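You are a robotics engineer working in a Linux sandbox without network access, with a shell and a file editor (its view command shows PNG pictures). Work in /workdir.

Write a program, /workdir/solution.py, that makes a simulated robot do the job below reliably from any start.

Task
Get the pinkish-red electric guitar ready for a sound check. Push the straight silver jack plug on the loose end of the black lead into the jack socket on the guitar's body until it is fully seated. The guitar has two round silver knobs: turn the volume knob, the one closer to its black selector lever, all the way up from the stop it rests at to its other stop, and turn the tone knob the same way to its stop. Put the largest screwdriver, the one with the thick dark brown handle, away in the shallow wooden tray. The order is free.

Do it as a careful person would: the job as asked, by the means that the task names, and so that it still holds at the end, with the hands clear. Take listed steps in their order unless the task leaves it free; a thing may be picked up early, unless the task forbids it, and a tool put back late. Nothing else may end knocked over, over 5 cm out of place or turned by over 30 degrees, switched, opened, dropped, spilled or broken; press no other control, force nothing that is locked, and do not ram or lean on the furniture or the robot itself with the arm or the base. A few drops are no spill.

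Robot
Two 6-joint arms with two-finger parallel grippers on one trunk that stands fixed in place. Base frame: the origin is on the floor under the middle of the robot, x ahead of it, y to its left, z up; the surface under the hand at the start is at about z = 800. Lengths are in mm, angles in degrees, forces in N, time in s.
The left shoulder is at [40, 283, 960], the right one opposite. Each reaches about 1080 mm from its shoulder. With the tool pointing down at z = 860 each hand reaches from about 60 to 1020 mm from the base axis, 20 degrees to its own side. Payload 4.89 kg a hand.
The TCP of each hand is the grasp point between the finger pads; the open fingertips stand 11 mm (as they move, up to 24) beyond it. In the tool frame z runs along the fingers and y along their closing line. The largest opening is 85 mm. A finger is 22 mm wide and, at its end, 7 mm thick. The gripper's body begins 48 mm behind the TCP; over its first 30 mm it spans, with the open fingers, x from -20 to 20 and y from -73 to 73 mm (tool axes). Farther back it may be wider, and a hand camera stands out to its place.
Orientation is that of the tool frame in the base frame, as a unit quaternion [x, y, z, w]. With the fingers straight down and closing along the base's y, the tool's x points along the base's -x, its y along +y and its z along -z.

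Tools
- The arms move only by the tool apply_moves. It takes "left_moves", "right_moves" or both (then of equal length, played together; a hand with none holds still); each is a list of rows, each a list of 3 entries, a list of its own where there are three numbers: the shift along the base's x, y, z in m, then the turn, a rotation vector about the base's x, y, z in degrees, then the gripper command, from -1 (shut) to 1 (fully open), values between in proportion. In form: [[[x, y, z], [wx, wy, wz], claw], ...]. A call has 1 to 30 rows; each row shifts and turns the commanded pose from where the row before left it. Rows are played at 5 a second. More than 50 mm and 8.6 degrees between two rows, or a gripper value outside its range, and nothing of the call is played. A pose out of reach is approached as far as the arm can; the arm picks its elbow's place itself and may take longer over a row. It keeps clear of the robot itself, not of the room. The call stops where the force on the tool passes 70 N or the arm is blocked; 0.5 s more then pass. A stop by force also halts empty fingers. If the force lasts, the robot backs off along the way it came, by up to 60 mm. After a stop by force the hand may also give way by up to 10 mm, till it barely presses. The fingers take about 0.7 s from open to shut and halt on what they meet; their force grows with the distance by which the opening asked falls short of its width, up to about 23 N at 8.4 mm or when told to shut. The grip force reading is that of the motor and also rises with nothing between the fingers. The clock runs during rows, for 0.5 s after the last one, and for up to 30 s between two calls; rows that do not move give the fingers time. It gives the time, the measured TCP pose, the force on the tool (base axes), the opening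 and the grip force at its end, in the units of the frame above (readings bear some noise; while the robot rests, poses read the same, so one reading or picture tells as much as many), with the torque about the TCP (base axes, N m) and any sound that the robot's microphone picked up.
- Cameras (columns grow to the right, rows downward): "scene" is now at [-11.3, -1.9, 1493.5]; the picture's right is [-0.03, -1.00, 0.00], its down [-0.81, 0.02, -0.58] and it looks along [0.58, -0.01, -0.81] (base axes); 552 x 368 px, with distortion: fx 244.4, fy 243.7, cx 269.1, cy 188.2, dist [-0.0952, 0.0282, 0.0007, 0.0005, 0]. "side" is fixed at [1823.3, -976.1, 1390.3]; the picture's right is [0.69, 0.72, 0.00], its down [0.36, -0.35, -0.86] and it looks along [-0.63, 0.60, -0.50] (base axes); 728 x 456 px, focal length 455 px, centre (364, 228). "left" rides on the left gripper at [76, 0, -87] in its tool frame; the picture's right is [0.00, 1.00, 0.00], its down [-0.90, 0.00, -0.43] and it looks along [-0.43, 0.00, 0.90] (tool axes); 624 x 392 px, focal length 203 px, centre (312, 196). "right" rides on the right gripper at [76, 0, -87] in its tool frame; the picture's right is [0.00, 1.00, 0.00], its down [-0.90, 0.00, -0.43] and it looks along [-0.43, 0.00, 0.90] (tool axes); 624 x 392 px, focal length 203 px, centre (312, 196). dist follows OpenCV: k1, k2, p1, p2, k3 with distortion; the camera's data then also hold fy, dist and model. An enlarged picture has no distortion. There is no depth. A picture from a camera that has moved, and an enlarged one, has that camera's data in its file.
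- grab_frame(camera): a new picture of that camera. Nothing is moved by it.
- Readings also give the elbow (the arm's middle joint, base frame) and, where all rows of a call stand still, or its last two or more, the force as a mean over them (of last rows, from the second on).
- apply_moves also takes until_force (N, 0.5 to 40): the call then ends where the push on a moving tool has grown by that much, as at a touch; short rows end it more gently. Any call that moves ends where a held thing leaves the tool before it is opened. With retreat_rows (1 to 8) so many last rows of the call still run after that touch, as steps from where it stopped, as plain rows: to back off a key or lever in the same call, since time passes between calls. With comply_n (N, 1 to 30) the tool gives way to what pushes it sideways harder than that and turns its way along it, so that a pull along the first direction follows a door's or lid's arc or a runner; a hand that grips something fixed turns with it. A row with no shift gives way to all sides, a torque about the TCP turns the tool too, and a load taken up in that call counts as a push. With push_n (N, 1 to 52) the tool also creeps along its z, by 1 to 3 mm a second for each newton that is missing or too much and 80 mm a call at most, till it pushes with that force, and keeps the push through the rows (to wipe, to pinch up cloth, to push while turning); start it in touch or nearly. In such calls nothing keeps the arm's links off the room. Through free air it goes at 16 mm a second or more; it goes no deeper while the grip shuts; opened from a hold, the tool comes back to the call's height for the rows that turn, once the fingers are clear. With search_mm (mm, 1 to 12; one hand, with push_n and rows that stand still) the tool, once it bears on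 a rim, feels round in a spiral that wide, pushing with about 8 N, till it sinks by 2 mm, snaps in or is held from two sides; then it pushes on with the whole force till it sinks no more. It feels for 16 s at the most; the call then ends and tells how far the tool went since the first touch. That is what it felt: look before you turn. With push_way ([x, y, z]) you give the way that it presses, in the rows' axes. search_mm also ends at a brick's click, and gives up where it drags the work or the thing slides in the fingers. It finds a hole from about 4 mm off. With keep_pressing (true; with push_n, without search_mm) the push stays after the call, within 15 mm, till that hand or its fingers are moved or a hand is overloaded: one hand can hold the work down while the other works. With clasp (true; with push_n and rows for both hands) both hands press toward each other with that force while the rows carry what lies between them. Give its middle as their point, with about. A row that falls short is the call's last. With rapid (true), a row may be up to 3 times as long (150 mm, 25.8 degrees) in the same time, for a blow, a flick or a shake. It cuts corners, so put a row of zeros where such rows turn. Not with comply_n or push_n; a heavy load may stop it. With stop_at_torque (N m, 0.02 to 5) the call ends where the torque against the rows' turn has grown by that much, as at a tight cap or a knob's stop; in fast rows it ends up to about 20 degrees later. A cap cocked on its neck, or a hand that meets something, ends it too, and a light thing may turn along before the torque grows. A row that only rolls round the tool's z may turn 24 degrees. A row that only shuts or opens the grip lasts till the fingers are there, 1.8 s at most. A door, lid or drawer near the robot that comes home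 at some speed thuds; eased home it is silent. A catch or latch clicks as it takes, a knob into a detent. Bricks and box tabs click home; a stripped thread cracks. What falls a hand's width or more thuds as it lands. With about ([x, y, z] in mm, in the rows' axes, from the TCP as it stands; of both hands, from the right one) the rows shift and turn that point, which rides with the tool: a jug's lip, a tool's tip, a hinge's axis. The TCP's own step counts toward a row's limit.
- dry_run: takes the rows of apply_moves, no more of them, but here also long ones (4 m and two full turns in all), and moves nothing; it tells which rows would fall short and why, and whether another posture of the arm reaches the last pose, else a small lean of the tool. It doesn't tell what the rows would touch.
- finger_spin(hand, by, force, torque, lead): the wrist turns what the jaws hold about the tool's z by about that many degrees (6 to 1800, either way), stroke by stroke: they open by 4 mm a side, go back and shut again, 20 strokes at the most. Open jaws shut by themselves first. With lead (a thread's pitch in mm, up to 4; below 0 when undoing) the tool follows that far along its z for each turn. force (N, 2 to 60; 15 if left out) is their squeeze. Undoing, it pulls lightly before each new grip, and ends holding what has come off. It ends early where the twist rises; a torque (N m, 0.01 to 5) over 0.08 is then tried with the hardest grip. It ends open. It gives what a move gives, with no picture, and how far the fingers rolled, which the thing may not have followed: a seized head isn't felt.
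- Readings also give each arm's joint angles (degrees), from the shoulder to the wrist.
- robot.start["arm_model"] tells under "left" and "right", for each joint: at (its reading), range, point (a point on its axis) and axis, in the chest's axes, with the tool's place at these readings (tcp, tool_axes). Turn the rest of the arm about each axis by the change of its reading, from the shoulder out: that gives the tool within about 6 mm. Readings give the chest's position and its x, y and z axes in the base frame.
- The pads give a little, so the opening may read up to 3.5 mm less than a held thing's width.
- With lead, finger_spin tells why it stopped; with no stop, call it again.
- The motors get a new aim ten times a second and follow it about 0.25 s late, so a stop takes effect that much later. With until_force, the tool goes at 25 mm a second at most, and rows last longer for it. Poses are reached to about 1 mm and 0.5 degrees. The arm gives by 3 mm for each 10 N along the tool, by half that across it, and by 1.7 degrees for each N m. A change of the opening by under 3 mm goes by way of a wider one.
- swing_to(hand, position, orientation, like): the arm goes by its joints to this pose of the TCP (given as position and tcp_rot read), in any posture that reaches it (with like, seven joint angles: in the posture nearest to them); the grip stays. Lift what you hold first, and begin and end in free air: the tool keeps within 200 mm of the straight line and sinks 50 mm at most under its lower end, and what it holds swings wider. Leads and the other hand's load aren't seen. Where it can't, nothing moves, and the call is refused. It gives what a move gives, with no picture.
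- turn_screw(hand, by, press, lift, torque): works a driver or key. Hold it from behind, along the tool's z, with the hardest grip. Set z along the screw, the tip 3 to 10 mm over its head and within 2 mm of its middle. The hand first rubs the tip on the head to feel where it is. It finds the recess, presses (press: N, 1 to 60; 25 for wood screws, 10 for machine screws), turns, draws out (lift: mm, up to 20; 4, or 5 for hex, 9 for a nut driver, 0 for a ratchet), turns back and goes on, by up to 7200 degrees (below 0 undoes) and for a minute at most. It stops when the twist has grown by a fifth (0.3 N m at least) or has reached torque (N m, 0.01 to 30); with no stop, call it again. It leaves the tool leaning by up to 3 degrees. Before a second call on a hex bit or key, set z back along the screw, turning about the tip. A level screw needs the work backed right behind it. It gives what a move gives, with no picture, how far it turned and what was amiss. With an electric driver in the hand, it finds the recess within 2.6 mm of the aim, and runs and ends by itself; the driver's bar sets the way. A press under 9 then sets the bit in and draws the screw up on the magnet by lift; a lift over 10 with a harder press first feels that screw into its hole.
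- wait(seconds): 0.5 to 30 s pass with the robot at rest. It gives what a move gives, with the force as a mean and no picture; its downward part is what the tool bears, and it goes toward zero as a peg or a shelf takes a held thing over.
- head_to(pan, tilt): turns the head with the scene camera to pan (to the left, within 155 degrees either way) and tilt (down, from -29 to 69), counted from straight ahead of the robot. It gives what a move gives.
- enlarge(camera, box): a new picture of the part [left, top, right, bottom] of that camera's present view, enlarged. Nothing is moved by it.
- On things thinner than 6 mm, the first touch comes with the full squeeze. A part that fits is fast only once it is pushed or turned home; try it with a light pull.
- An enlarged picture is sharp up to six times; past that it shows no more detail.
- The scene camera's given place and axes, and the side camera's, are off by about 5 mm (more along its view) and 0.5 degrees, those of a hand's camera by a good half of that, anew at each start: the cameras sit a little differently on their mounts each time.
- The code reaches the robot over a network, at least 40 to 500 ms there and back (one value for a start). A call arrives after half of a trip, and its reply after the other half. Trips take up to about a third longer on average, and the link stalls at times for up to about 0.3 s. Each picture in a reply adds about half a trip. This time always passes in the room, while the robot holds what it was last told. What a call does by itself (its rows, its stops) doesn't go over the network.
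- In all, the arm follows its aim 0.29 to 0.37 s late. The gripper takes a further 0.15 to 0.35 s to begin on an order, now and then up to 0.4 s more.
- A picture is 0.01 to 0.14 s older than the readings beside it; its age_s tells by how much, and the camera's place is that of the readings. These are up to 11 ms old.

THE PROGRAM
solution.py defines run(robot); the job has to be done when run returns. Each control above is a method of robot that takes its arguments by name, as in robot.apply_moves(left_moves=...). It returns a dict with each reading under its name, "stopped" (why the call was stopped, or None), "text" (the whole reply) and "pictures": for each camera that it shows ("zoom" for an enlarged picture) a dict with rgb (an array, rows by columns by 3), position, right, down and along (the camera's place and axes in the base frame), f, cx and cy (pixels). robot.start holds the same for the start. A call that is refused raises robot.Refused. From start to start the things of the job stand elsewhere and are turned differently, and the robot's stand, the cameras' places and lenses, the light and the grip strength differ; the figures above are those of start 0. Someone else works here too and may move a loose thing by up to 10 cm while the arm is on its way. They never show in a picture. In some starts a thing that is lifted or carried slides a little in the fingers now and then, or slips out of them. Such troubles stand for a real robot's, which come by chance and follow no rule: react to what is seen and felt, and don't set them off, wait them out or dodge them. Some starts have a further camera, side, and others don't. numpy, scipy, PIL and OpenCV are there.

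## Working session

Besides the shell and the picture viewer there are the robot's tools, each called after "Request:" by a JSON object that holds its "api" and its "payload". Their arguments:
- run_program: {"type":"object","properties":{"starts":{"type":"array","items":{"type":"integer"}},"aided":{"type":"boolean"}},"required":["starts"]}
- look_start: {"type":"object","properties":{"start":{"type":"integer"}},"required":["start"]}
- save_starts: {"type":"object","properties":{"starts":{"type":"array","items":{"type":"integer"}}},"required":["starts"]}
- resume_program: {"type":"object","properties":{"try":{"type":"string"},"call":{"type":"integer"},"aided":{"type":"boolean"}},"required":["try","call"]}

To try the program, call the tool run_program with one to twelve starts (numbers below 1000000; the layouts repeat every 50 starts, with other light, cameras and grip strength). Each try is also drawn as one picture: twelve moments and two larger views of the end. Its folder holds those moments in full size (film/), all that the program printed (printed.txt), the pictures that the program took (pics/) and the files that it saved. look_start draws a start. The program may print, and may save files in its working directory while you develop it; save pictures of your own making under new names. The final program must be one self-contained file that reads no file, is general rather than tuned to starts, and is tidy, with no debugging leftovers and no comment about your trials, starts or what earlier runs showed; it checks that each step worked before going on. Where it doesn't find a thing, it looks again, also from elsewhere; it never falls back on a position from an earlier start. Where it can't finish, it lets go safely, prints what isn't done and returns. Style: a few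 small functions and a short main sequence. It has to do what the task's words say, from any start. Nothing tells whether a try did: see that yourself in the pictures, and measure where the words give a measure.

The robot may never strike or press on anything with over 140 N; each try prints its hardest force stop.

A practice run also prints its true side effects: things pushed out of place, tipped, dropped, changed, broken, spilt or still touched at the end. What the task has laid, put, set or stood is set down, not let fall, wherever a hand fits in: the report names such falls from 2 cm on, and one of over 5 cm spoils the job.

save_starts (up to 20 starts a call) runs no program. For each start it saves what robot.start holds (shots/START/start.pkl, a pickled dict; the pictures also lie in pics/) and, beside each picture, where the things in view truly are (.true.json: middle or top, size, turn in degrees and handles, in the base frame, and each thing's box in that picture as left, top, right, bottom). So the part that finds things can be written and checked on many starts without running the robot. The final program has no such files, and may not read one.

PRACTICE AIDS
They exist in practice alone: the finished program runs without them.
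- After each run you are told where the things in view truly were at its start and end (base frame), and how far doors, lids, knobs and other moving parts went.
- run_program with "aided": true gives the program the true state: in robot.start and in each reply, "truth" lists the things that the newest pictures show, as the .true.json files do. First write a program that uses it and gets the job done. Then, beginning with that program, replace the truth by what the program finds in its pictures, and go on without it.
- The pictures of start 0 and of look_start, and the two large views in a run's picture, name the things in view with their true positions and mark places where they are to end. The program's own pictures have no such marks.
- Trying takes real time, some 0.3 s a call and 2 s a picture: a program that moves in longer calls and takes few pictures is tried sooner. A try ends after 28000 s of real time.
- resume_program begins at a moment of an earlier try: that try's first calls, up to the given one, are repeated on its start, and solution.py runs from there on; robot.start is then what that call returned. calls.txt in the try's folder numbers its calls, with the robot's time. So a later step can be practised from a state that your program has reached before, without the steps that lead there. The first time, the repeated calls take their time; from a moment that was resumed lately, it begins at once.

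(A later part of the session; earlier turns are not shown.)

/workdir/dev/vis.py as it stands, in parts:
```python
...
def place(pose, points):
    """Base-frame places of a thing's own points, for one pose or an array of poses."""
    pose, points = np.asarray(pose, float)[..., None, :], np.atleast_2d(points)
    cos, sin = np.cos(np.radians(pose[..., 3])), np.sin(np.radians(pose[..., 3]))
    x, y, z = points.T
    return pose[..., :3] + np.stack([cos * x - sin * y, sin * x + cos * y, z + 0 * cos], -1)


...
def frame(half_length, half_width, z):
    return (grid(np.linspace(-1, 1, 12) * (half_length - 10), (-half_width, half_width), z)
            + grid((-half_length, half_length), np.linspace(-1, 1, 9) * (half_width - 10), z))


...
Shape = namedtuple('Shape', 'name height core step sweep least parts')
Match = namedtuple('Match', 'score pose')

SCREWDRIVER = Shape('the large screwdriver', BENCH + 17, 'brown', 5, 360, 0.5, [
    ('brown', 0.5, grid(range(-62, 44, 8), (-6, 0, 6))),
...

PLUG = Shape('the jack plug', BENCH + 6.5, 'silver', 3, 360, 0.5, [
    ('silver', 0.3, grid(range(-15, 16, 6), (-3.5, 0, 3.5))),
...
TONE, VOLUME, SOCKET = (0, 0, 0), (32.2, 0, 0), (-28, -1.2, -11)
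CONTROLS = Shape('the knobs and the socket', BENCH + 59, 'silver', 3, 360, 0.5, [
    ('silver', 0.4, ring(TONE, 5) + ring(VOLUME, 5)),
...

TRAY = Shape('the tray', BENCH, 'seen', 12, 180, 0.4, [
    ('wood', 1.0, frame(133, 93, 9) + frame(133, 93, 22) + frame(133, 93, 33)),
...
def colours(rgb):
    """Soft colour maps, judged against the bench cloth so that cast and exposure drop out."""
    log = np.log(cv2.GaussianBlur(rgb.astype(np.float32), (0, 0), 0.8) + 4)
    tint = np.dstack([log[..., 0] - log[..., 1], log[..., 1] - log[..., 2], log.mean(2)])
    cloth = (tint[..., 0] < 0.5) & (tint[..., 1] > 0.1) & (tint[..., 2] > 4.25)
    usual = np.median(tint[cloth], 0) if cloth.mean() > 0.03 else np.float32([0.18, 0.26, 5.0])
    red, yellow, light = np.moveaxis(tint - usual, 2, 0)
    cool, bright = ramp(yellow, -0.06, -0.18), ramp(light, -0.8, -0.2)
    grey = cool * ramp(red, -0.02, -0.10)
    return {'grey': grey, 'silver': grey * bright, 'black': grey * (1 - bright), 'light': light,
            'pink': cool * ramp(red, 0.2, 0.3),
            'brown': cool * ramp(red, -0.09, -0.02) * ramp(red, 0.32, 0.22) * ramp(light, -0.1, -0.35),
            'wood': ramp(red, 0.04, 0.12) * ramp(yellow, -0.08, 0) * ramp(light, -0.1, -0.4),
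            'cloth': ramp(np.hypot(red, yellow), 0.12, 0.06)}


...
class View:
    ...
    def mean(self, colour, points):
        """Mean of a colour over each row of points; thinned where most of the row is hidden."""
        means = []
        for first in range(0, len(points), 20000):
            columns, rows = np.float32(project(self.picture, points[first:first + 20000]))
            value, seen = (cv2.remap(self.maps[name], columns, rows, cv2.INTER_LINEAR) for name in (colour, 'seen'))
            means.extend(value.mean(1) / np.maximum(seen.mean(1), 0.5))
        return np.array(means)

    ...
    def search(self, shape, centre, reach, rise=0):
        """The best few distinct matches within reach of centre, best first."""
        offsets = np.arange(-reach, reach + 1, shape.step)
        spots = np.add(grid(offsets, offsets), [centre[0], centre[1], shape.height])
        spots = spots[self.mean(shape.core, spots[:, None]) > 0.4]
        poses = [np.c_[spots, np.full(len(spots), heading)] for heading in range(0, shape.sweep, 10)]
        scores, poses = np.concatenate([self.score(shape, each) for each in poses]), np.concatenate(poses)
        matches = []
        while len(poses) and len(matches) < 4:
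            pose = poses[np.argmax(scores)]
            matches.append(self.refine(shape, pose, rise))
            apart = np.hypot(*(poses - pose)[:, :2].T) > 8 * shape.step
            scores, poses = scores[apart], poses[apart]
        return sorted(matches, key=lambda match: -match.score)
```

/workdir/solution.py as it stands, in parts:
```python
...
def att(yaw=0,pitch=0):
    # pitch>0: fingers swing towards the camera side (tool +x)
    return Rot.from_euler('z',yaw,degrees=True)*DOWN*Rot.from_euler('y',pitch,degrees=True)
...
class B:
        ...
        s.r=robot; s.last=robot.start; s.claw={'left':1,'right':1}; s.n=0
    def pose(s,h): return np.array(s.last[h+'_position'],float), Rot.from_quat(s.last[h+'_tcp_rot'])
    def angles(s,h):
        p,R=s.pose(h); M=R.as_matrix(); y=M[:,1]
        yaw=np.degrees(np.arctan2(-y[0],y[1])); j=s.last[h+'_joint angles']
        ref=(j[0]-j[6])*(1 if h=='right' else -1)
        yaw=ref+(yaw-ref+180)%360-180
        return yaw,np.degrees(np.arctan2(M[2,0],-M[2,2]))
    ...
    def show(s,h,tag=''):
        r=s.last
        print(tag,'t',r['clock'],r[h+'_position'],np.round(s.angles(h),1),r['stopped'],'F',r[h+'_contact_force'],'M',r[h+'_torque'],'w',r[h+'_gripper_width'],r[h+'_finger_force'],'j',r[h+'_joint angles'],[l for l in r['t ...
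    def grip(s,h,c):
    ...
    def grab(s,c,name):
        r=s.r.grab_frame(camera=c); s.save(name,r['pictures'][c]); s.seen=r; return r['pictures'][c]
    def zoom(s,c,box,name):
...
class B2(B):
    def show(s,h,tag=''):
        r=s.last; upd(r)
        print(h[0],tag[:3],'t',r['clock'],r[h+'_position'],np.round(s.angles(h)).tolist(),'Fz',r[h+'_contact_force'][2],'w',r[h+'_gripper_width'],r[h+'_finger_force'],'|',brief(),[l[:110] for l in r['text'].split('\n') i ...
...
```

View /workdir/dev/m.png

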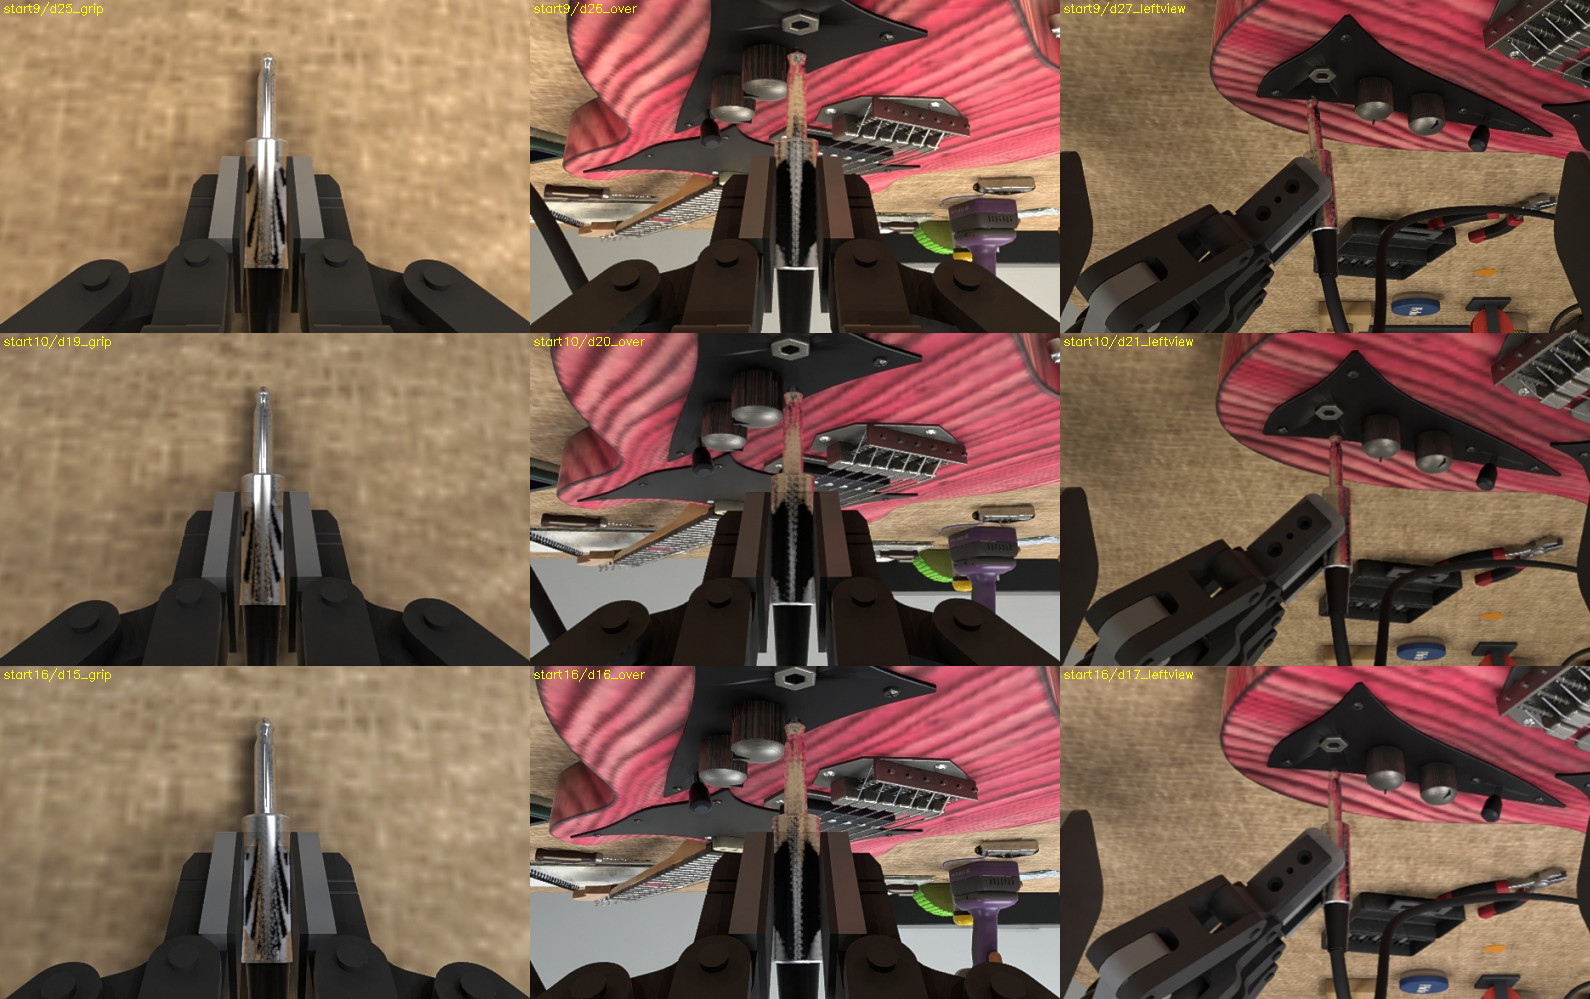

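```bash
cd /workdir; cat > dev/main.py <<'E'
"""Sound check: screwdriver into the tray, both knobs to their stops, jack plug into the guitar.

Lengths are in mm, angles in degrees. A pose is [x, y, z, heading] in the base frame.
"""
from collections import namedtuple

import cv2
import numpy as np
from scipy.spatial.transform import Rotation

BENCH = 800.0
UP = np.array([0.0, 0.0, 1.0])


class Trouble(Exception):
    """A step did not work out."""


# ---------------------------------------------------------------- geometry

def nearest(angle, to, period=360):
    """The equivalent of an angle that lies nearest to another."""
    return to + (angle - to + period / 2) % period - period / 2


def attitude(yaw, pitch):
    """Fingers down and turned by yaw; pitch swings them towards the side of the hand's camera."""
    return Rotation.from_euler('ZY', [yaw, 180 + pitch], degrees=True)


def place(pose, points):
    """Base-frame places of a thing's own points, for one pose or an array of poses."""
    pose, (x, y, z) = np.float32(pose)[..., None, :], np.atleast_2d(np.float32(points)).T
    cos, sin = np.cos(np.radians(pose[..., 3])), np.sin(np.radians(pose[..., 3]))
    return pose[..., :3] + np.stack([cos * x - sin * y, sin * x + cos * y, z + 0 * cos], -1)


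def shifted(pose, point):
    """A pose moved to one of its own points."""
    return np.append(place(pose, point)[0], pose[3]).astype(float)


def grid(xs, ys, z=0):
    return [(x, y, z) for x in xs for y in ys]


def ring(centre, radius, count=12):
    turn = np.linspace(0, 2 * np.pi, count, endpoint=False)
    return list(np.add(centre, radius * np.stack([np.cos(turn), np.sin(turn), 0 * turn], -1)))


def tray_wall(z):
    return grid(np.linspace(-123, 123, 12), (-93, 93), z) + grid((-133, 133), np.linspace(-83, 83, 9), z)


# ---------------------------------------------------------------- what the things look like

# parts: (colour, weight, points) where a colour should (+) or should not (-) show.
# height: of the origin as the thing lies. core: the colour there. step, sweep: the search grid.
Shape = namedtuple('Shape', 'name height core step sweep parts')
Match = namedtuple('Match', 'score pose')
LIKELY, SURE = 0.4, 0.6

BUTT, MIDDLE, BLADE = (-70, 0, 0), (42, 0, 0), (155, 0, 0)
SCREWDRIVER = Shape('the large screwdriver', BENCH + 17, 'brown', 5, 360, [
    ('brown', 0.5, grid(range(-62, 44, 8), (-6, 0, 6))),
    ('brown', 0.2, grid((-68, -66, 44, 46), (-4, 0, 4))),
    ('brown', -0.2, grid((-72, -70, 48, 50), (-4, 0, 4))),
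    ('brown', -0.5, grid(range(-70, 80, 15), (-26, 26)) + grid((-90, 65, 80), (-12, 12))),
    ('silver', 0.3, grid((49, 53), (-6, 0, 6)) + grid(range(62, 130, 8), (-1, 1))),
    ('silver', -0.3, grid(range(64, 130, 8), (-4.5, 4.5)))])

TIP_LENGTH = 50
PLUG = Shape('the jack plug', BENCH + 6.5, 'silver', 3, 360, [
    ('silver', 0.3, grid(range(-15, 16, 6), (-3.5, 0, 3.5))),
    ('silver', 0.2, grid(range(21, 48, 3), (-1, 1))),
    ('black', 0.3, grid((-38, -34, -30, -26, -22), (-1.5, 1.5))),
    ('silver', 0.2, grid((-18.3, -17), (-3, 3)) + grid((46.5, 48), (-0.5, 0.5))),
    ('silver', -0.2, grid((-21, -19.7), (-3, 3)) + grid((49.5, 51), (-0.5, 0.5))),
    ('grey', -0.7, grid(range(-34, 20, 6), (-8, 8)) + grid(range(24, 62, 6), (-6, 6)) + grid((56, 62), (-2, 2)))])

# Socket, tone knob, volume knob and selector lever stand in a row, in that order.
TONE, VOLUME, SOCKET = (0, 0, 0), (32.2, 0, 0), (-28, -1.2, -11)
CONTROLS = Shape('the knobs and the socket', BENCH + 59, 'silver', 3, 360, [
    ('silver', 0.35, ring(TONE, 5) + ring(VOLUME, 5)),
    ('silver', -0.35, ring(TONE, 12) + ring(VOLUME, 12)),
    ('light', 0.3, ring(TONE, 9, 24) + ring(VOLUME, 9, 24)),
    ('light', -0.3, ring(TONE, 10, 24) + ring(VOLUME, 10, 24)),
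    ('silver', 0.3, ring(SOCKET, 3.9) + ring(SOCKET, 5.5)),
    ('silver', -0.3, ring(SOCKET, 2.6) + ring(SOCKET, 7.2)),
    ('pink', 0.15, grid(range(0, 70, 15), (-38, 38), -14))])

TRAY = Shape('the tray', BENCH, 'seen', 12, 180, [
    ('wood', 1.0, tray_wall(9) + tray_wall(22) + tray_wall(33)),
    ('wood', -0.5, tray_wall(-8) + tray_wall(48)),
    ('wood', -0.5, grid(range(-80, 81, 40), (-40, 0, 40), 4))])


# ---------------------------------------------------------------- pictures

def ramp(value, zero, one):
    return np.clip((value - zero) / (one - zero), 0, 1)


def colours(rgb):
    """Soft colour maps, judged against the bench cloth so that cast and exposure drop out."""
    log = np.log(cv2.GaussianBlur(rgb.astype(np.float32), (0, 0), 0.8) + 4)
    tint = np.dstack([log[..., 0] - log[..., 1], log[..., 1] - log[..., 2], log.mean(2)])
    cloth = (tint[..., 0] < 0.5) & (tint[..., 1] > 0.1) & (tint[..., 2] > 4.25)
    usual = np.median(tint[cloth], 0) if cloth.mean() > 0.03 else np.float32([0.18, 0.26, 5.0])
    red, yellow, light = np.moveaxis(tint - usual, 2, 0)
    cool, bright = ramp(yellow, -0.06, -0.18), ramp(light, -0.8, -0.2)
    grey = cool * ramp(red, -0.02, -0.10)
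    return {'grey': grey, 'silver': grey * bright, 'black': grey * (1 - bright), 'light': light,
            'pink': cool * ramp(red, 0.2, 0.3),
            'brown': cool * ramp(red, -0.09, -0.02) * ramp(red, 0.32, 0.22) * ramp(light, -0.1, -0.35),
            'wood': ramp(red, 0.04, 0.12) * ramp(yellow, -0.08, 0) * ramp(light, -0.1, -0.4),
            'cloth': ramp(np.hypot(red, yellow), 0.12, 0.06)}


class View:
    """A picture in which shapes are sought. Given a hand's opening, its own fingers are masked."""

    def __init__(self, picture, opening=None):
        self.picture = picture
        rows, columns = np.indices(picture['rgb'].shape[:2])
        seen = np.ones(rows.shape, bool)
        if opening is not None:
            across, down = abs(columns - picture['cx']) / picture['f'], (rows - picture['cy']) / picture['f'] - 0.11
            gap = 0.0037 * opening
            seen = (down < 0) | (across > gap + 0.2 + 1.5 * down) | ((across < gap) & (down < 0.6))
        self.maps = {name: np.float32(values * seen) for name, values in colours(picture['rgb']).items()}
        self.maps['seen'] = np.float32(seen)

    def pixels(self, points):
        picture = self.picture
        axes = np.float32([picture['right'], picture['down'], picture['along']])
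        x, y, depth = np.moveaxis(np.float32(points - picture['position']) @ axes.T, -1, 0)
        scale = picture['f'] / np.maximum(depth, 1)
        return np.float32([picture['cx'] + scale * x, picture['cy'] + scale * y])

    def mean(self, colour, points):
        """Mean of a colour over each row of points; thinned where most of the row is hidden."""
        means = [np.zeros(0)]
        for first in range(0, len(points), 20000):
            columns, rows = self.pixels(points[first:first + 20000])
            value, seen = (cv2.remap(self.maps[name], columns, rows, cv2.INTER_LINEAR) for name in (colour, 'seen'))
            means.append(value.mean(1) / np.maximum(seen.mean(1), 0.5))
        return np.concatenate(means)

    def score(self, shape, poses):
        return sum(weight * self.mean(colour, place(poses, points)) for colour, weight, points in shape.parts)

    def refine(self, shape, pose):
        """Shrink a cloud of poses onto the best match. Its size tells only whether a thing lies well above the bench."""
        random = np.random.default_rng(0)
        eye = np.append(self.picture['position'], 0)
        cloud = (pose + random.standard_normal((300, 4)) * [shape.step, shape.step, 0, 5]
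                 + random.standard_normal((300, 1)) * 0.06 * (pose - eye) * [1, 1, 1, 0])
        for _ in range(20):
            best = cloud[np.argsort(-self.score(shape, cloud))[:40]]
            pose = best.mean(0)
            cloud = pose + 0.2 * random.standard_normal((300, 40)) @ (best - pose)
        score, sight = self.score(shape, [pose])[0], (pose - eye) * [1, 1, 1, 0]
        if pose[2] - shape.height < 0.1 * -sight[2]:
            pose = pose + sight * (shape.height - pose[2]) / sight[2]
        return Match(score, pose)

    def search(self, shape, centre, reach):
        """The best few distinct matches within reach of centre, best first."""
        offsets = np.arange(-reach, reach + 1, shape.step)
        spots = np.add(grid(offsets, offsets), centre[:3])
        spots = spots[self.mean(shape.core, spots[:, None]) > 0.4]
        poses = np.concatenate([np.c_[spots, np.full(len(spots), turn)] for turn in range(0, shape.sweep, 10)])
        scores = np.concatenate([self.score(shape, some) for some in np.array_split(poses, 36)])
        matches = []
        while len(poses) and len(matches) < 4:
            pose = poses[np.argmax(scores)]
            matches.append(self.refine(shape, pose))
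            apart = np.hypot(*(poses - pose)[:, :2].T) > 8 * shape.step
            scores, poses = scores[apart], poses[apart]
        return sorted(matches, key=lambda match: -match.score)

    def find(self, shape, near, reach=120):
        """The pose of a thing that is expected near a place."""
        matches = self.search(shape, near, reach)
        if not matches or matches[0].score < SURE:
            raise Trouble(f'{shape.name} is not where it was expected')
        return matches[0].pose

    def pointer(self, knob):
        """The direction of the dark line on a knob's dome."""
        spokes = np.stack([ring(knob[:3] + UP, radius, 180) for radius in (5, 6, 7)], 1)
        light = self.mean('light', spokes)
        return 2.0 * np.argmax(np.minimum(np.roll(light, 8), np.roll(light, -8)) - light)


def head_view(robot, point):
    """Turn the head to a point on the bench and enlarge what lies within some 300 mm of it."""
    eye = robot.start['pictures']['scene']
    sight = np.subtract(point[:3], eye['position'])
    robot.head_to(pan=np.degrees(np.arctan2(sight[1], sight[0])),
                  tilt=min(69, np.degrees(np.arctan2(-sight[2], np.hypot(*sight[:2])))))
    half = eye['f'] * np.array([330, 220]) / np.linalg.norm(sight)
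    centre = np.array([eye['cx'], eye['cy']])
    box = np.round([*(centre - half), *(centre + half)]).tolist()
    return View(robot.enlarge(camera='scene', box=box)['pictures']['zoom'])


# ---------------------------------------------------------------- the arms

class Hand:
    """One arm with its gripper and camera."""
    OPEN, CLEAR, REACH, WRIST = 85, BENCH + 150, 860, 170

    def __init__(self, robot, side):
        self.robot, self.side, self.reply = robot, side, robot.start
        self.sign = 1 if side == 'left' else -1
        self.base = np.array([60, 420 * self.sign])
        self.opening = self.OPEN
        self.way_back = []

    def read(self, name):
        return self.reply[f'{self.side}_{name}']

    def position(self):
        return np.array(self.read('position'), float)

    def angles(self):
        """Yaw, counted on as the wrist does, and pitch."""
        axes, joints = Rotation.from_quat(self.read('tcp_rot')).as_matrix(), self.read('joint angles')
        yaw, pitch = np.degrees([np.arctan2(-axes[0, 1], axes[1, 1]), np.arctan2(axes[2, 0], -axes[2, 2])])
        return nearest(yaw, (joints[6] - joints[0]) * self.sign), pitch

    def distance(self, pose):
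        return np.linalg.norm(pose[:2] - self.base)

    def yaw_for(self, pose, turn=0, period=360, offset=0):
        """The yaw for a pose's heading plus turn that keeps the wrist nearest to offset from its middle."""
        x, y = pose[:2] - self.base
        middle = np.degrees(np.arctan2(y, x) + self.sign * np.arcsin(133 / max(np.hypot(x, y), 133)))
        return np.clip(nearest(pose[3] + turn, middle + offset, period), middle - self.WRIST, middle + self.WRIST)

    def play(self, steps, **options):
        """Play (shift, turn) steps; gives the reason if they were cut short."""
        rows = [[np.divide(shift, 1000).tolist(), list(turn), self.opening / 42.5 - 1] for shift, turn in steps]
        for first in range(0, len(rows), 30):
            self.reply = self.robot.apply_moves(**{f'{self.side}_moves': rows[first:first + 30]}, **options)
            if self.reply['stopped']:
                break
        return self.reply['stopped']

    def steer(self, goal, yaw=None, pitch=None, step=35, **options):
        """Head straight for a pose; gives the reason if it stopped on the way."""
        start = self.angles()
        end = [now if wanted is None else wanted for now, wanted in zip(start, (yaw, pitch))]
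        shift = goal[:3] - self.position()
        count = int(max(np.linalg.norm(shift) / step, np.linalg.norm(np.subtract(end, start)) / 7)) + 1
        turns = [attitude(*angles) for angles in np.linspace(start, end, count + 1)]
        turns[0] = Rotation.from_quat(self.read('tcp_rot'))
        return self.play([(shift / count, (after * before.inv()).as_rotvec(degrees=True))
                          for before, after in zip(turns, turns[1:])], **options)

    def move(self, goal, yaw=None, pitch=None, step=35, within=6.0):
        """Go to a pose through free air, correcting until it is reached within a tolerance."""
        for _ in range(6):
            if self.steer(goal, yaw, pitch, step):
                raise Trouble(self.reply['stopped'])
            miss = np.linalg.norm(goal[:3] - self.position())
            if miss < within:
                return
        if miss > 6:
            raise Trouble(f'the {self.side} hand cannot reach {np.round(goal[:3])}')

    def rise(self, z, step=20):
        if self.position()[2] < z - 5:
            self.move(np.append(self.position()[:2], z), step=step)

    def travel(self, goal, yaw, pitch=0):
        """Go to a pose, over the top of whatever lies on the bench."""
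        if np.linalg.norm(goal[:2] - self.position()[:2]) > 40:
            self.rise(self.CLEAR)
            self.move(np.append(goal[:2], max(goal[2], self.CLEAR)), yaw, pitch)
        self.move(goal, yaw, pitch)

    def lower(self, z, force, step=4):
        """Go down to a height, or until something bears with that force; true if it did."""
        return bool(self.steer(np.append(self.position()[:2], z), step=step, until_force=force))

    def grip(self, opening):
        """Open or shut the fingers; gives the width at which they came to rest."""
        self.opening = opening
        self.play([((0, 0, 0), (0, 0, 0))])
        return self.read('gripper_width')

    def holds(self):
        return self.opening == 0 and self.read('gripper_width') > 5

    def look(self, zoom=False):
        if zoom:
            picture = self.robot.enlarge(camera=self.side, box=[202, 127, 422, 265])['pictures']['zoom']
        else:
            picture = self.robot.grab_frame(camera=self.side)['pictures'][self.side]
        return View(picture, self.read('gripper_width'))

    def park(self):
        """Let go, after taking a held thing back to where it was picked up, and get out of the way."""
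        if self.holds() and self.way_back:
            self.rise(self.way_back[-1][0][2])
            for position, yaw, pitch in self.way_back[::-1]:
                self.move(position, yaw, pitch, step=20)
            self.lower(BENCH, 4)
        if self.opening < self.read('gripper_width') + 3 < self.OPEN:
            self.grip(self.read('gripper_width') + 10)
        self.way_back = []
        self.rise(self.CLEAR)
        self.opening = self.OPEN
        spot = np.array([450, 600 * self.sign, BENCH + 300])
        if np.linalg.norm(spot - self.position()) > 10:
            self.travel(spot, 0)


# ---------------------------------------------------------------- finding things

def survey(robot, hands):
    """Head views of the bench, with both arms out of the way, each with its centre."""
    for hand in hands:
        hand.park()
    return [(centre, head_view(robot, centre)) for centre in grid((480, 850), (-400, 0, 400), BENCH)]


def sightings(views, hands, shape):
    """Likely poses of a thing: as the head saw them, then as the hands see them from above."""
    matches = [match for (x, y, _), view in views for match in view.search(shape, (x, y, shape.height), 260)]
    for match in sorted(matches, key=lambda match: -match.score)[:4]:
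        if match.score > LIKELY:
            yield match.pose
    for hand in hands:
        for x, y, _ in grid((480, 680, 850), (150 * hand.sign, 480 * hand.sign)):
            hand.travel(np.array([x, y, BENCH + 280]), 0)
            for match in hand.look().search(shape, (x, y, shape.height), 240)[:1]:
                if match.score > SURE:
                    yield match.pose
        hand.park()


def home_in(hand, shape, pose, turn=0, heights=(160, 80)):
    """Measure a thing with the hand's camera, from ever closer above it."""
    hand.opening = hand.OPEN
    for height in heights:
        hand.travel(pose[:3] + height * UP, hand.yaw_for(pose, turn, shape.sweep))
        pose = hand.look().find(shape, pose)
    return pose


def find(views, hands, shape, **options):
    """The hand nearest to a thing, standing above it, and the thing's pose."""
    for guess in sightings(views, hands, shape):
        hand = min(hands, key=lambda each: each.distance(guess))
        if hand.distance(guess) > hand.REACH + 60:
            continue
        for other in hands:
            if other is not hand:
                other.park()
        try:
            return hand, home_in(hand, shape, guess, **options)
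        except Trouble:
            continue
    raise Trouble(f'{shape.name} cannot be found')


def still_there(hand, shape, pose):
    """A last look from between the open fingers."""
    if np.linalg.norm(hand.look().find(shape, pose, 12)[:2] - pose[:2]) > 12:
        raise Trouble(f'{shape.name} has been moved')


# ---------------------------------------------------------------- the screwdriver

CARRY = BENCH + 100


def pick_screwdriver(hand, pose):
    yaw = hand.yaw_for(pose)
    hand.opening = 47
    hand.move(pose[:3] + 50 * UP, yaw, 0, within=1.5)
    still_there(hand, SCREWDRIVER, pose)
    if hand.lower(BENCH + 28, 4, step=5):
        hand.move(hand.position() + 2 * UP)
    hand.way_back = [(hand.position() + 72 * UP, yaw, 0)]
    if not 28 < hand.grip(0) < 38:
        hand.way_back = []
        raise Trouble('the fingers did not close on the handle')
    hand.move(*hand.way_back[0], step=15)


def carry(hand, pose):
    """Take the held screwdriver to above a pose."""
    goal = np.append(pose[:2], max(CARRY, hand.position()[2] - 30))
    hand.move(goal, hand.yaw_for(pose), 0, step=25, within=2)
    if not hand.holds():
        raise Trouble('the screwdriver has slipped out')


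def set_down(hand):
    hand.lower(BENCH + 15, 4, step=5)
    if not hand.holds() or hand.position()[2] > BENCH + 50:
        raise Trouble('the screwdriver did not come to lie flat')
    hand.grip(47)
    hand.rise(BENCH + 200)


def clearing(view, hand, heading):
    """A pose for the screwdriver on bare cloth that both hands reach."""
    wish = np.array([500, 100 * hand.sign, BENCH, heading])
    changes = np.array([(x, y, 0, turn) for x, y, _ in grid(range(-100, 101, 20), range(-140, 141, 20))
                        for turn in range(-90, 91, 15)])
    bare = view.mean('cloth', place(wish + changes, grid(range(-110, 196, 15), range(-60, 61, 15))))
    return wish + changes[np.argmax(bare - 1e-4 * np.linalg.norm(changes, axis=1))]


def berth(hand, tray):
    """Where the screwdriver lies in the middle of the tray, its blade away from the arm."""
    return shifted(np.append(tray[:3], hand.yaw_for(tray, period=180)), np.negative(MIDDLE))


def lies_in(screwdriver, tray):
    ends = place(screwdriver, [BUTT, BLADE]) - tray[:3]
    return np.all(np.abs(place([0, 0, 0, -tray[3]], ends))[:, :2] < [131, 91])


def stow_screwdriver(robot, hands):
    views = survey(robot, hands)
    tray = next(sightings(views, hands, TRAY), None)
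    if tray is None:
        raise Trouble('the tray cannot be found')
    hand, screwdriver = find(views, hands, SCREWDRIVER)
    pick_screwdriver(hand, screwdriver)
    if np.linalg.norm((screwdriver - tray)[:2]) > 250 or hand.distance(tray) > hand.REACH:
        stop = clearing(views[1][1], hand, screwdriver[3])
        carry(hand, stop)
        hand.way_back = [(hand.position(), *hand.angles())]
        if hand.distance(tray) > hand.REACH:
            set_down(hand)
            hand.park()
            hand = min(hands, key=lambda each: each.distance(tray))
            pick_screwdriver(hand, home_in(hand, SCREWDRIVER, stop + [0, 0, 17, 0]))
    for _ in range(2):
        carry(hand, berth(hand, tray))
        tray = hand.look().find(TRAY, tray)
    carry(hand, berth(hand, tray))
    set_down(hand)
    view = hand.look()
    if not lies_in(view.find(SCREWDRIVER, berth(hand, tray) + [0, 0, 21, 0]), view.find(TRAY, tray)):
        raise Trouble('the screwdriver does not lie within the tray')


# ---------------------------------------------------------------- the knobs

def controls_view(hand, controls, yaw):
    hand.opening = hand.OPEN
    hand.move(controls[:3] + 80 * UP, yaw, 0)
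    view = hand.look(zoom=True)
    return view, view.find(CONTROLS, controls, 30)


def measure_controls(views, hands):
    """The mean of two opposite views is free of the error in the camera's mounting."""
    hand, controls = find(views, hands, CONTROLS, heights=(160,))
    first, second = (controls_view(hand, controls, hand.yaw_for(controls, 0, 180, offset))[1] for offset in (-90, 90))
    second[3] = nearest(second[3], first[3])
    return hand, (first + second) / 2


def read_pointer(hand, controls, knob, yaw):
    view, seen = controls_view(hand, controls, yaw)
    if np.linalg.norm((seen - controls)[:2]) > 7:
        raise Trouble('the guitar has been moved')
    return view.pointer(shifted(seen, knob))


def stroke(hand, centre, yaw, turn):
    """Turn a knob, held lightly so that the pads slide once it is at its stop."""
    hand.opening = 27
    hand.move(centre[:3] + 35 * UP, yaw, 0, within=0.7)
    if hand.lower(centre[2] + 17, 4, step=3):
        raise Trouble('the fingers did not get round the knob')
    hand.move(centre[:3] + 17 * UP, yaw, 0, within=0.7)
    if not 17 < hand.grip(14) < 21:
        raise Trouble('the fingers did not close on the knob')
    hand.steer(centre[:3] + 17 * UP, yaw + turn, 0)
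    hand.grip(24)
    hand.rise(centre[2] + 45)


def turn_to_stop(hand, controls, knob, way):
    """Turn a knob (way -1 is clockwise) until its pointer no longer follows; gives how far it went."""
    yaw = hand.yaw_for(controls, 0, 180, -85 * way)
    pointer, total, turn = read_pointer(hand, controls, knob, yaw), 0, 160
    for _ in range(8):
        stroke(hand, shifted(controls, knob), yaw, way * turn)
        before, pointer = pointer, read_pointer(hand, controls, knob, yaw)
        went = nearest(way * (pointer - before), 80)
        total += went
        if abs(went) < 7:
            return total
        if went < turn - 8:
            turn = 30
    raise Trouble('a knob does not come to a stop')


def turn_knobs(robot, hands):
    hand, controls = measure_controls(survey(robot, hands), hands)
    for knob in (VOLUME, TONE):
        turn_to_stop(hand, controls, knob, -1)


# ---------------------------------------------------------------- the plug

PITCH = 45
PINCH = np.array([-6.4, 0, 19.4])   # where the plug's barrel sits between the fingers, in the tool frame


def pinch_at(point, yaw, pitch):
    return point[:3] - attitude(yaw, pitch).apply(PINCH)


def pick_plug(hand, plug):
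    """Pinch the barrel at a slant, so that the opposite slant stands the plug upright."""
    yaw = hand.yaw_for(plug, 180)
    grasp = pinch_at(plug, yaw, PITCH)
    hand.opening = 34
    hand.move(grasp + 60 * UP, yaw, PITCH)
    hand.move(grasp + 22 * UP, yaw, PITCH, within=1)
    still_there(hand, PLUG, plug)
    hand.lower(BENCH + 15, 3)
    grasp[2] = hand.position()[2] + 1
    hand.move(grasp, yaw, PITCH)
    if not 11.5 < hand.grip(0) < 14.5:
        raise Trouble('the fingers did not close on the barrel')
    hand.way_back = [(grasp + 60 * UP, yaw, PITCH), (grasp + 190 * UP, yaw, 0)]
    for position, yaw, pitch in hand.way_back:
        hand.move(position, yaw, pitch, step=18)


def enter_socket(hand, socket, yaw):
    above = pinch_at(socket + (TIP_LENGTH + 8) * np.append(UP, 0), yaw, -PITCH)
    hand.move(above + 100 * UP, yaw, -PITCH, step=20)
    hand.move(above, yaw, -PITCH, step=20, within=0.6)
    hand.play([((0, 0, 0), (0, 0, 0))] * 5, push_n=10, search_mm=5, push_way=[0, 0, -1])


def seat_plug(hand, socket, yaw):
    hand.way_back = []
    hand.grip(21)
    boot = place(np.append(socket[:3], yaw), (-9.2, 0, 76))[0]
    hand.move(boot, yaw, -PITCH, step=10, within=1)
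    hand.grip(0)
    hand.lower(socket[2] + 38, 26, step=3)
    hand.grip(25)
    hand.move(hand.position() - attitude(yaw, -PITCH).apply([0, 0, 60]))


def plug_in(robot, hands):
    views = survey(robot, hands)
    hand, plug = find(views, hands, PLUG, turn=180, heights=(160,))
    _, controls = measure_controls(views, [hand])
    socket = shifted(controls, SOCKET)
    yaw = hand.yaw_for(socket, 30)
    pick_plug(hand, home_in(hand, PLUG, plug, turn=180))
    enter_socket(hand, socket, yaw)
    seat_plug(hand, socket, yaw)


# ---------------------------------------------------------------- the job

def attempt(step, robot, hands):
    """Try a step until it has worked; each try begins by letting go and looking afresh."""
    for _ in range(6):
        try:
            step(robot, hands)
            return True
        except (Trouble, robot.Refused) as trouble:
            print(f'{step.__name__}: {trouble}')
    return False


def run(robot):
    hands = [Hand(robot, 'right'), Hand(robot, 'left')]
    for step in (stow_screwdriver, turn_knobs, plug_in):
        print(step.__name__, 'done' if attempt(step, robot, hands) else 'NOT DONE')
    for hand in hands:
        hand.park()
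E
cat > dev/harness.py <<'E'


# ======== development harness
import builtins, pickle, time, traceback, inspect
_LOG = open('log.txt', 'w')
def log(*a): builtins.print(*a, file=_LOG, flush=True)
def print(*a): log('PRINT', *a); builtins.print(*[str(x)[:160] for x in a])
STATE = {}
def _brief():
    s = ''
    for k, v in (('straight jack plug', 'plug'), ('large screwdriver', 'sd'), ('parts tray', 'tray')):
        if k in STATE and 'centre' in STATE[k]: t = STATE[k]; s += f" {v}:{[int(c) for c in t['centre']]}/{t['yaw']:.0f}/{t['tilt']}"
    for k in ('volume', 'tone'):
        if f'guitar {k} knob' in STATE: s += f" {k[0]}{STATE[f'guitar {k} knob']['now']:.0f}"
    return s.replace(', ', ',')
class Spy:
    def __init__(s, robot):
        s.r = robot; s.Refused = robot.Refused; s.start = robot.start; s.n = 0; s.last = ''; s.upd(robot.start)
    def upd(s, r):
        for t in r.get('truth', []): STATE[t['name']] = t
    def __getattr__(s, name):
        def call(**kw):
            r = getattr(s.r, name)(**kw); s.n += 1; s.upd(r)
            who = [f.function for f in inspect.stack(0)[1:] if f.function not in ('call', 'play', 'steer', '<genexpr>', '<listcomp>')][:2]
            if name == 'apply_moves':
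                h = 'left' if 'left_moves' in kw else 'right'; b = _brief()
                extra = [l[:90] for l in r['text'].split('\n') if not l.startswith(('left', 'right', 'clock', 'chest', 'head'))]
                log(s.n, h[0], '<'.join(who), f"t{r['clock']:.0f}", str(r[h + '_position']).replace(' ', ''), 'F' + str(r[h + '_contact_force']).replace(' ', ''), f"Mz{r[h + '_torque'][2]}", f"w{r[h + '_gripper_width']}/{r[h + '_finger_force']}", b if b != s.last else '', *extra)
                s.last = b
            for k, p in r.get('pictures', {}).items():
                if SAVE: pickle.dump((p, dict(STATE)), open(f'd{s.n:03d}_{who[1] if who[0] == "look" else who[0]}.pkl', 'wb'))
            return r
        return call
SAVE = True
_search = View.search
def _s(self, shape, centre, reach):
    t = time.time(); m = _search(self, shape, centre, reach)
    if m and (m[0].score > 0.4 or reach < 200): log('   search', shape.name[4:12], reach, ' '.join(f'{x.score:.2f}{np.round(x.pose, 1).tolist()}'.replace(' ', '') for x in m[:2]), f'{time.time() - t:.1f}s')
    return m
View.search = _s
_pointer = View.pointer
def _p(self, knob):
    a = _pointer(self, knob); log('   pointer', a); return a
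View.pointer = _p
_run = run
def run(robot):
    try: _run(Spy(robot))
    except Exception: log(traceback.format_exc()); raise
E
cat > dev/build.sh <<'E'
#!/bin/sh
# usage: build.sh [extra.py]  (dev build) ; build.sh final
cd /workdir
if [ "$1" = final ]; then cp dev/main.py solution.py; else cat dev/main.py $1 dev/harness.py > solution.py; fi
python3 -m py_compile solution.py
E
chmod +x dev/build.sh; dev/build.sh; python3 - <<'E'
import sys; sys.path.insert(0,'dev')
from main import *; from base import att
for a in [(0,0),(30,45),(-120,-45)]: print((attitude(*a)*att(*a).inv()).magnitude())
E
```

```text
1.2246467991473532e-16
1.2412670766236366e-16
1.3877787807814454e-16
```

Request:
{"api": "run_program", "payload": {"starts": [3], "aided": true}}

```text
start 3: the program ran to its end; ended at 370 s after 196 calls; force stops 0; side effects: none; picture: runs/011_start3/film.png
truly, at the start (base frame, mm): straight jack plug middle [602.0, -300.0, 806.0], turned -90.0 degrees; electric guitar middle [1116.0, -98.0, 829.0], turned -30.0 degrees; guitar volume knob middle [748.0, 1.0, 853.0], turned to 0.0 degrees (shut 0.0, open 300.0); guitar tone knob middle [720.0, 17.0, 853.0], turned to 150.0 degrees (shut 0.0, open 300.0); large screwdriver middle [870.0, -218.0, 817.0], turned 24.0 degrees; parts tray top [455.0, 378.0, 804.0], turned 88.0 degrees; bit case clasp middle [774.0, -298.0, 815.0], turned to -0.0 degrees (shut 90.0, open 0.0); narrow slotted bit middle [712.0, -398.0, 807.0], turned -107.0 degrees; bit case lid middle [761.0, -341.0, 805.0], turned to 0.0 degrees (shut 180.0, open 0.0); small cross-head bit middle [726.0, -403.0, 807.0], turned -107.0 degrees; pickup selector switch middle [778.0, -13.0, 858.0], turned to -28.0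 degrees (shut -28.0, open 28.0); wide slotted bit middle [741.0, -407.0, 807.0], turned -107.0 degrees; bit case middle [740.0, -409.0, 809.0], turned -107.0 degrees; large cross-head bit middle [755.0, -412.0, 807.0], turned -107.0 degrees; diagonal pliers middle [843.0, -278.0, 805.0], turned -131.0 degrees; hex bit middle [769.0, -416.0, 807.0], turned -107.0 degrees
truly, at the end (base frame, mm): straight jack plug middle [695.0, 29.0, 856.0], turned -80.0 degrees; electric guitar middle [1116.0, -98.0, 829.0], turned -30.0 degrees; guitar volume knob middle [748.0, 1.0, 853.0], turned to 300.0 degrees (shut 0.0, open 300.0); guitar tone knob middle [720.0, 17.0, 853.0], turned to 300.0 degrees (shut 0.0, open 300.0); large screwdriver middle [455.0, 372.0, 821.0], turned -4.0 degrees; parts tray top [455.0, 378.0, 804.0], turned 88.0 degrees; hex key middle [494.0, 425.0, 806.0], turned 92.0 degrees; parts tray middle [455.0, 378.0, 820.0], turned 88.0 degrees; sanding block middle [680.0, 760.0, 815.0], turned -10.0 degrees; volume pot on its jig middle [720.0, -670.0, 816.0], turned -90.0 degrees; ash test board middle [740.0, 620.0, 821.0], turned 0.0 degrees; narrow slotted bit middle [712.0, -398.0, 807.0], turned -107.0 degrees; small cross-head bit middle [726.0, -403.0, 807.0], turned -107.0 degrees
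truly, parts that move: guitar volume knob turns from 0 (shut) to 300 (open) degrees: 0 at the start, 0 to 300 on the way, 300 at the end; guitar tone knob turns from 0 (shut) to 300 (open) degrees: 150 at the start, 149.2 to 300 on the way, 300 at the end; bit case clasp turns from 90 (shut) to 0 (open) degrees: -0 at the start, -0 to -0 on the way, -0 at the end; bit case lid turns from 180 (shut) to 0 (open) degrees: 0 at the start, 0 to 0 on the way, 0 at the end; pickup selector switch turns from -28 (shut) to 28 (open) degrees: -28 at the start, -28 to -28 on the way, -28 at the end; neck pickup slides from -3 (shut) to 2 (open) mm: -0 at the start, -0 to -0 on the way, -0 at the end; diagonal pliers handle turns from 0 (shut) to -24 (open) degrees: 0 at the start, 0 to 0 on the way, 0 at the end; tuner key slides from 0 (shut) to 2 (open) mm: -0 at the start, -0 to -0 on the way, -0 at the end
stow_screwdriver done
turn_knobs done
plug_in done
```

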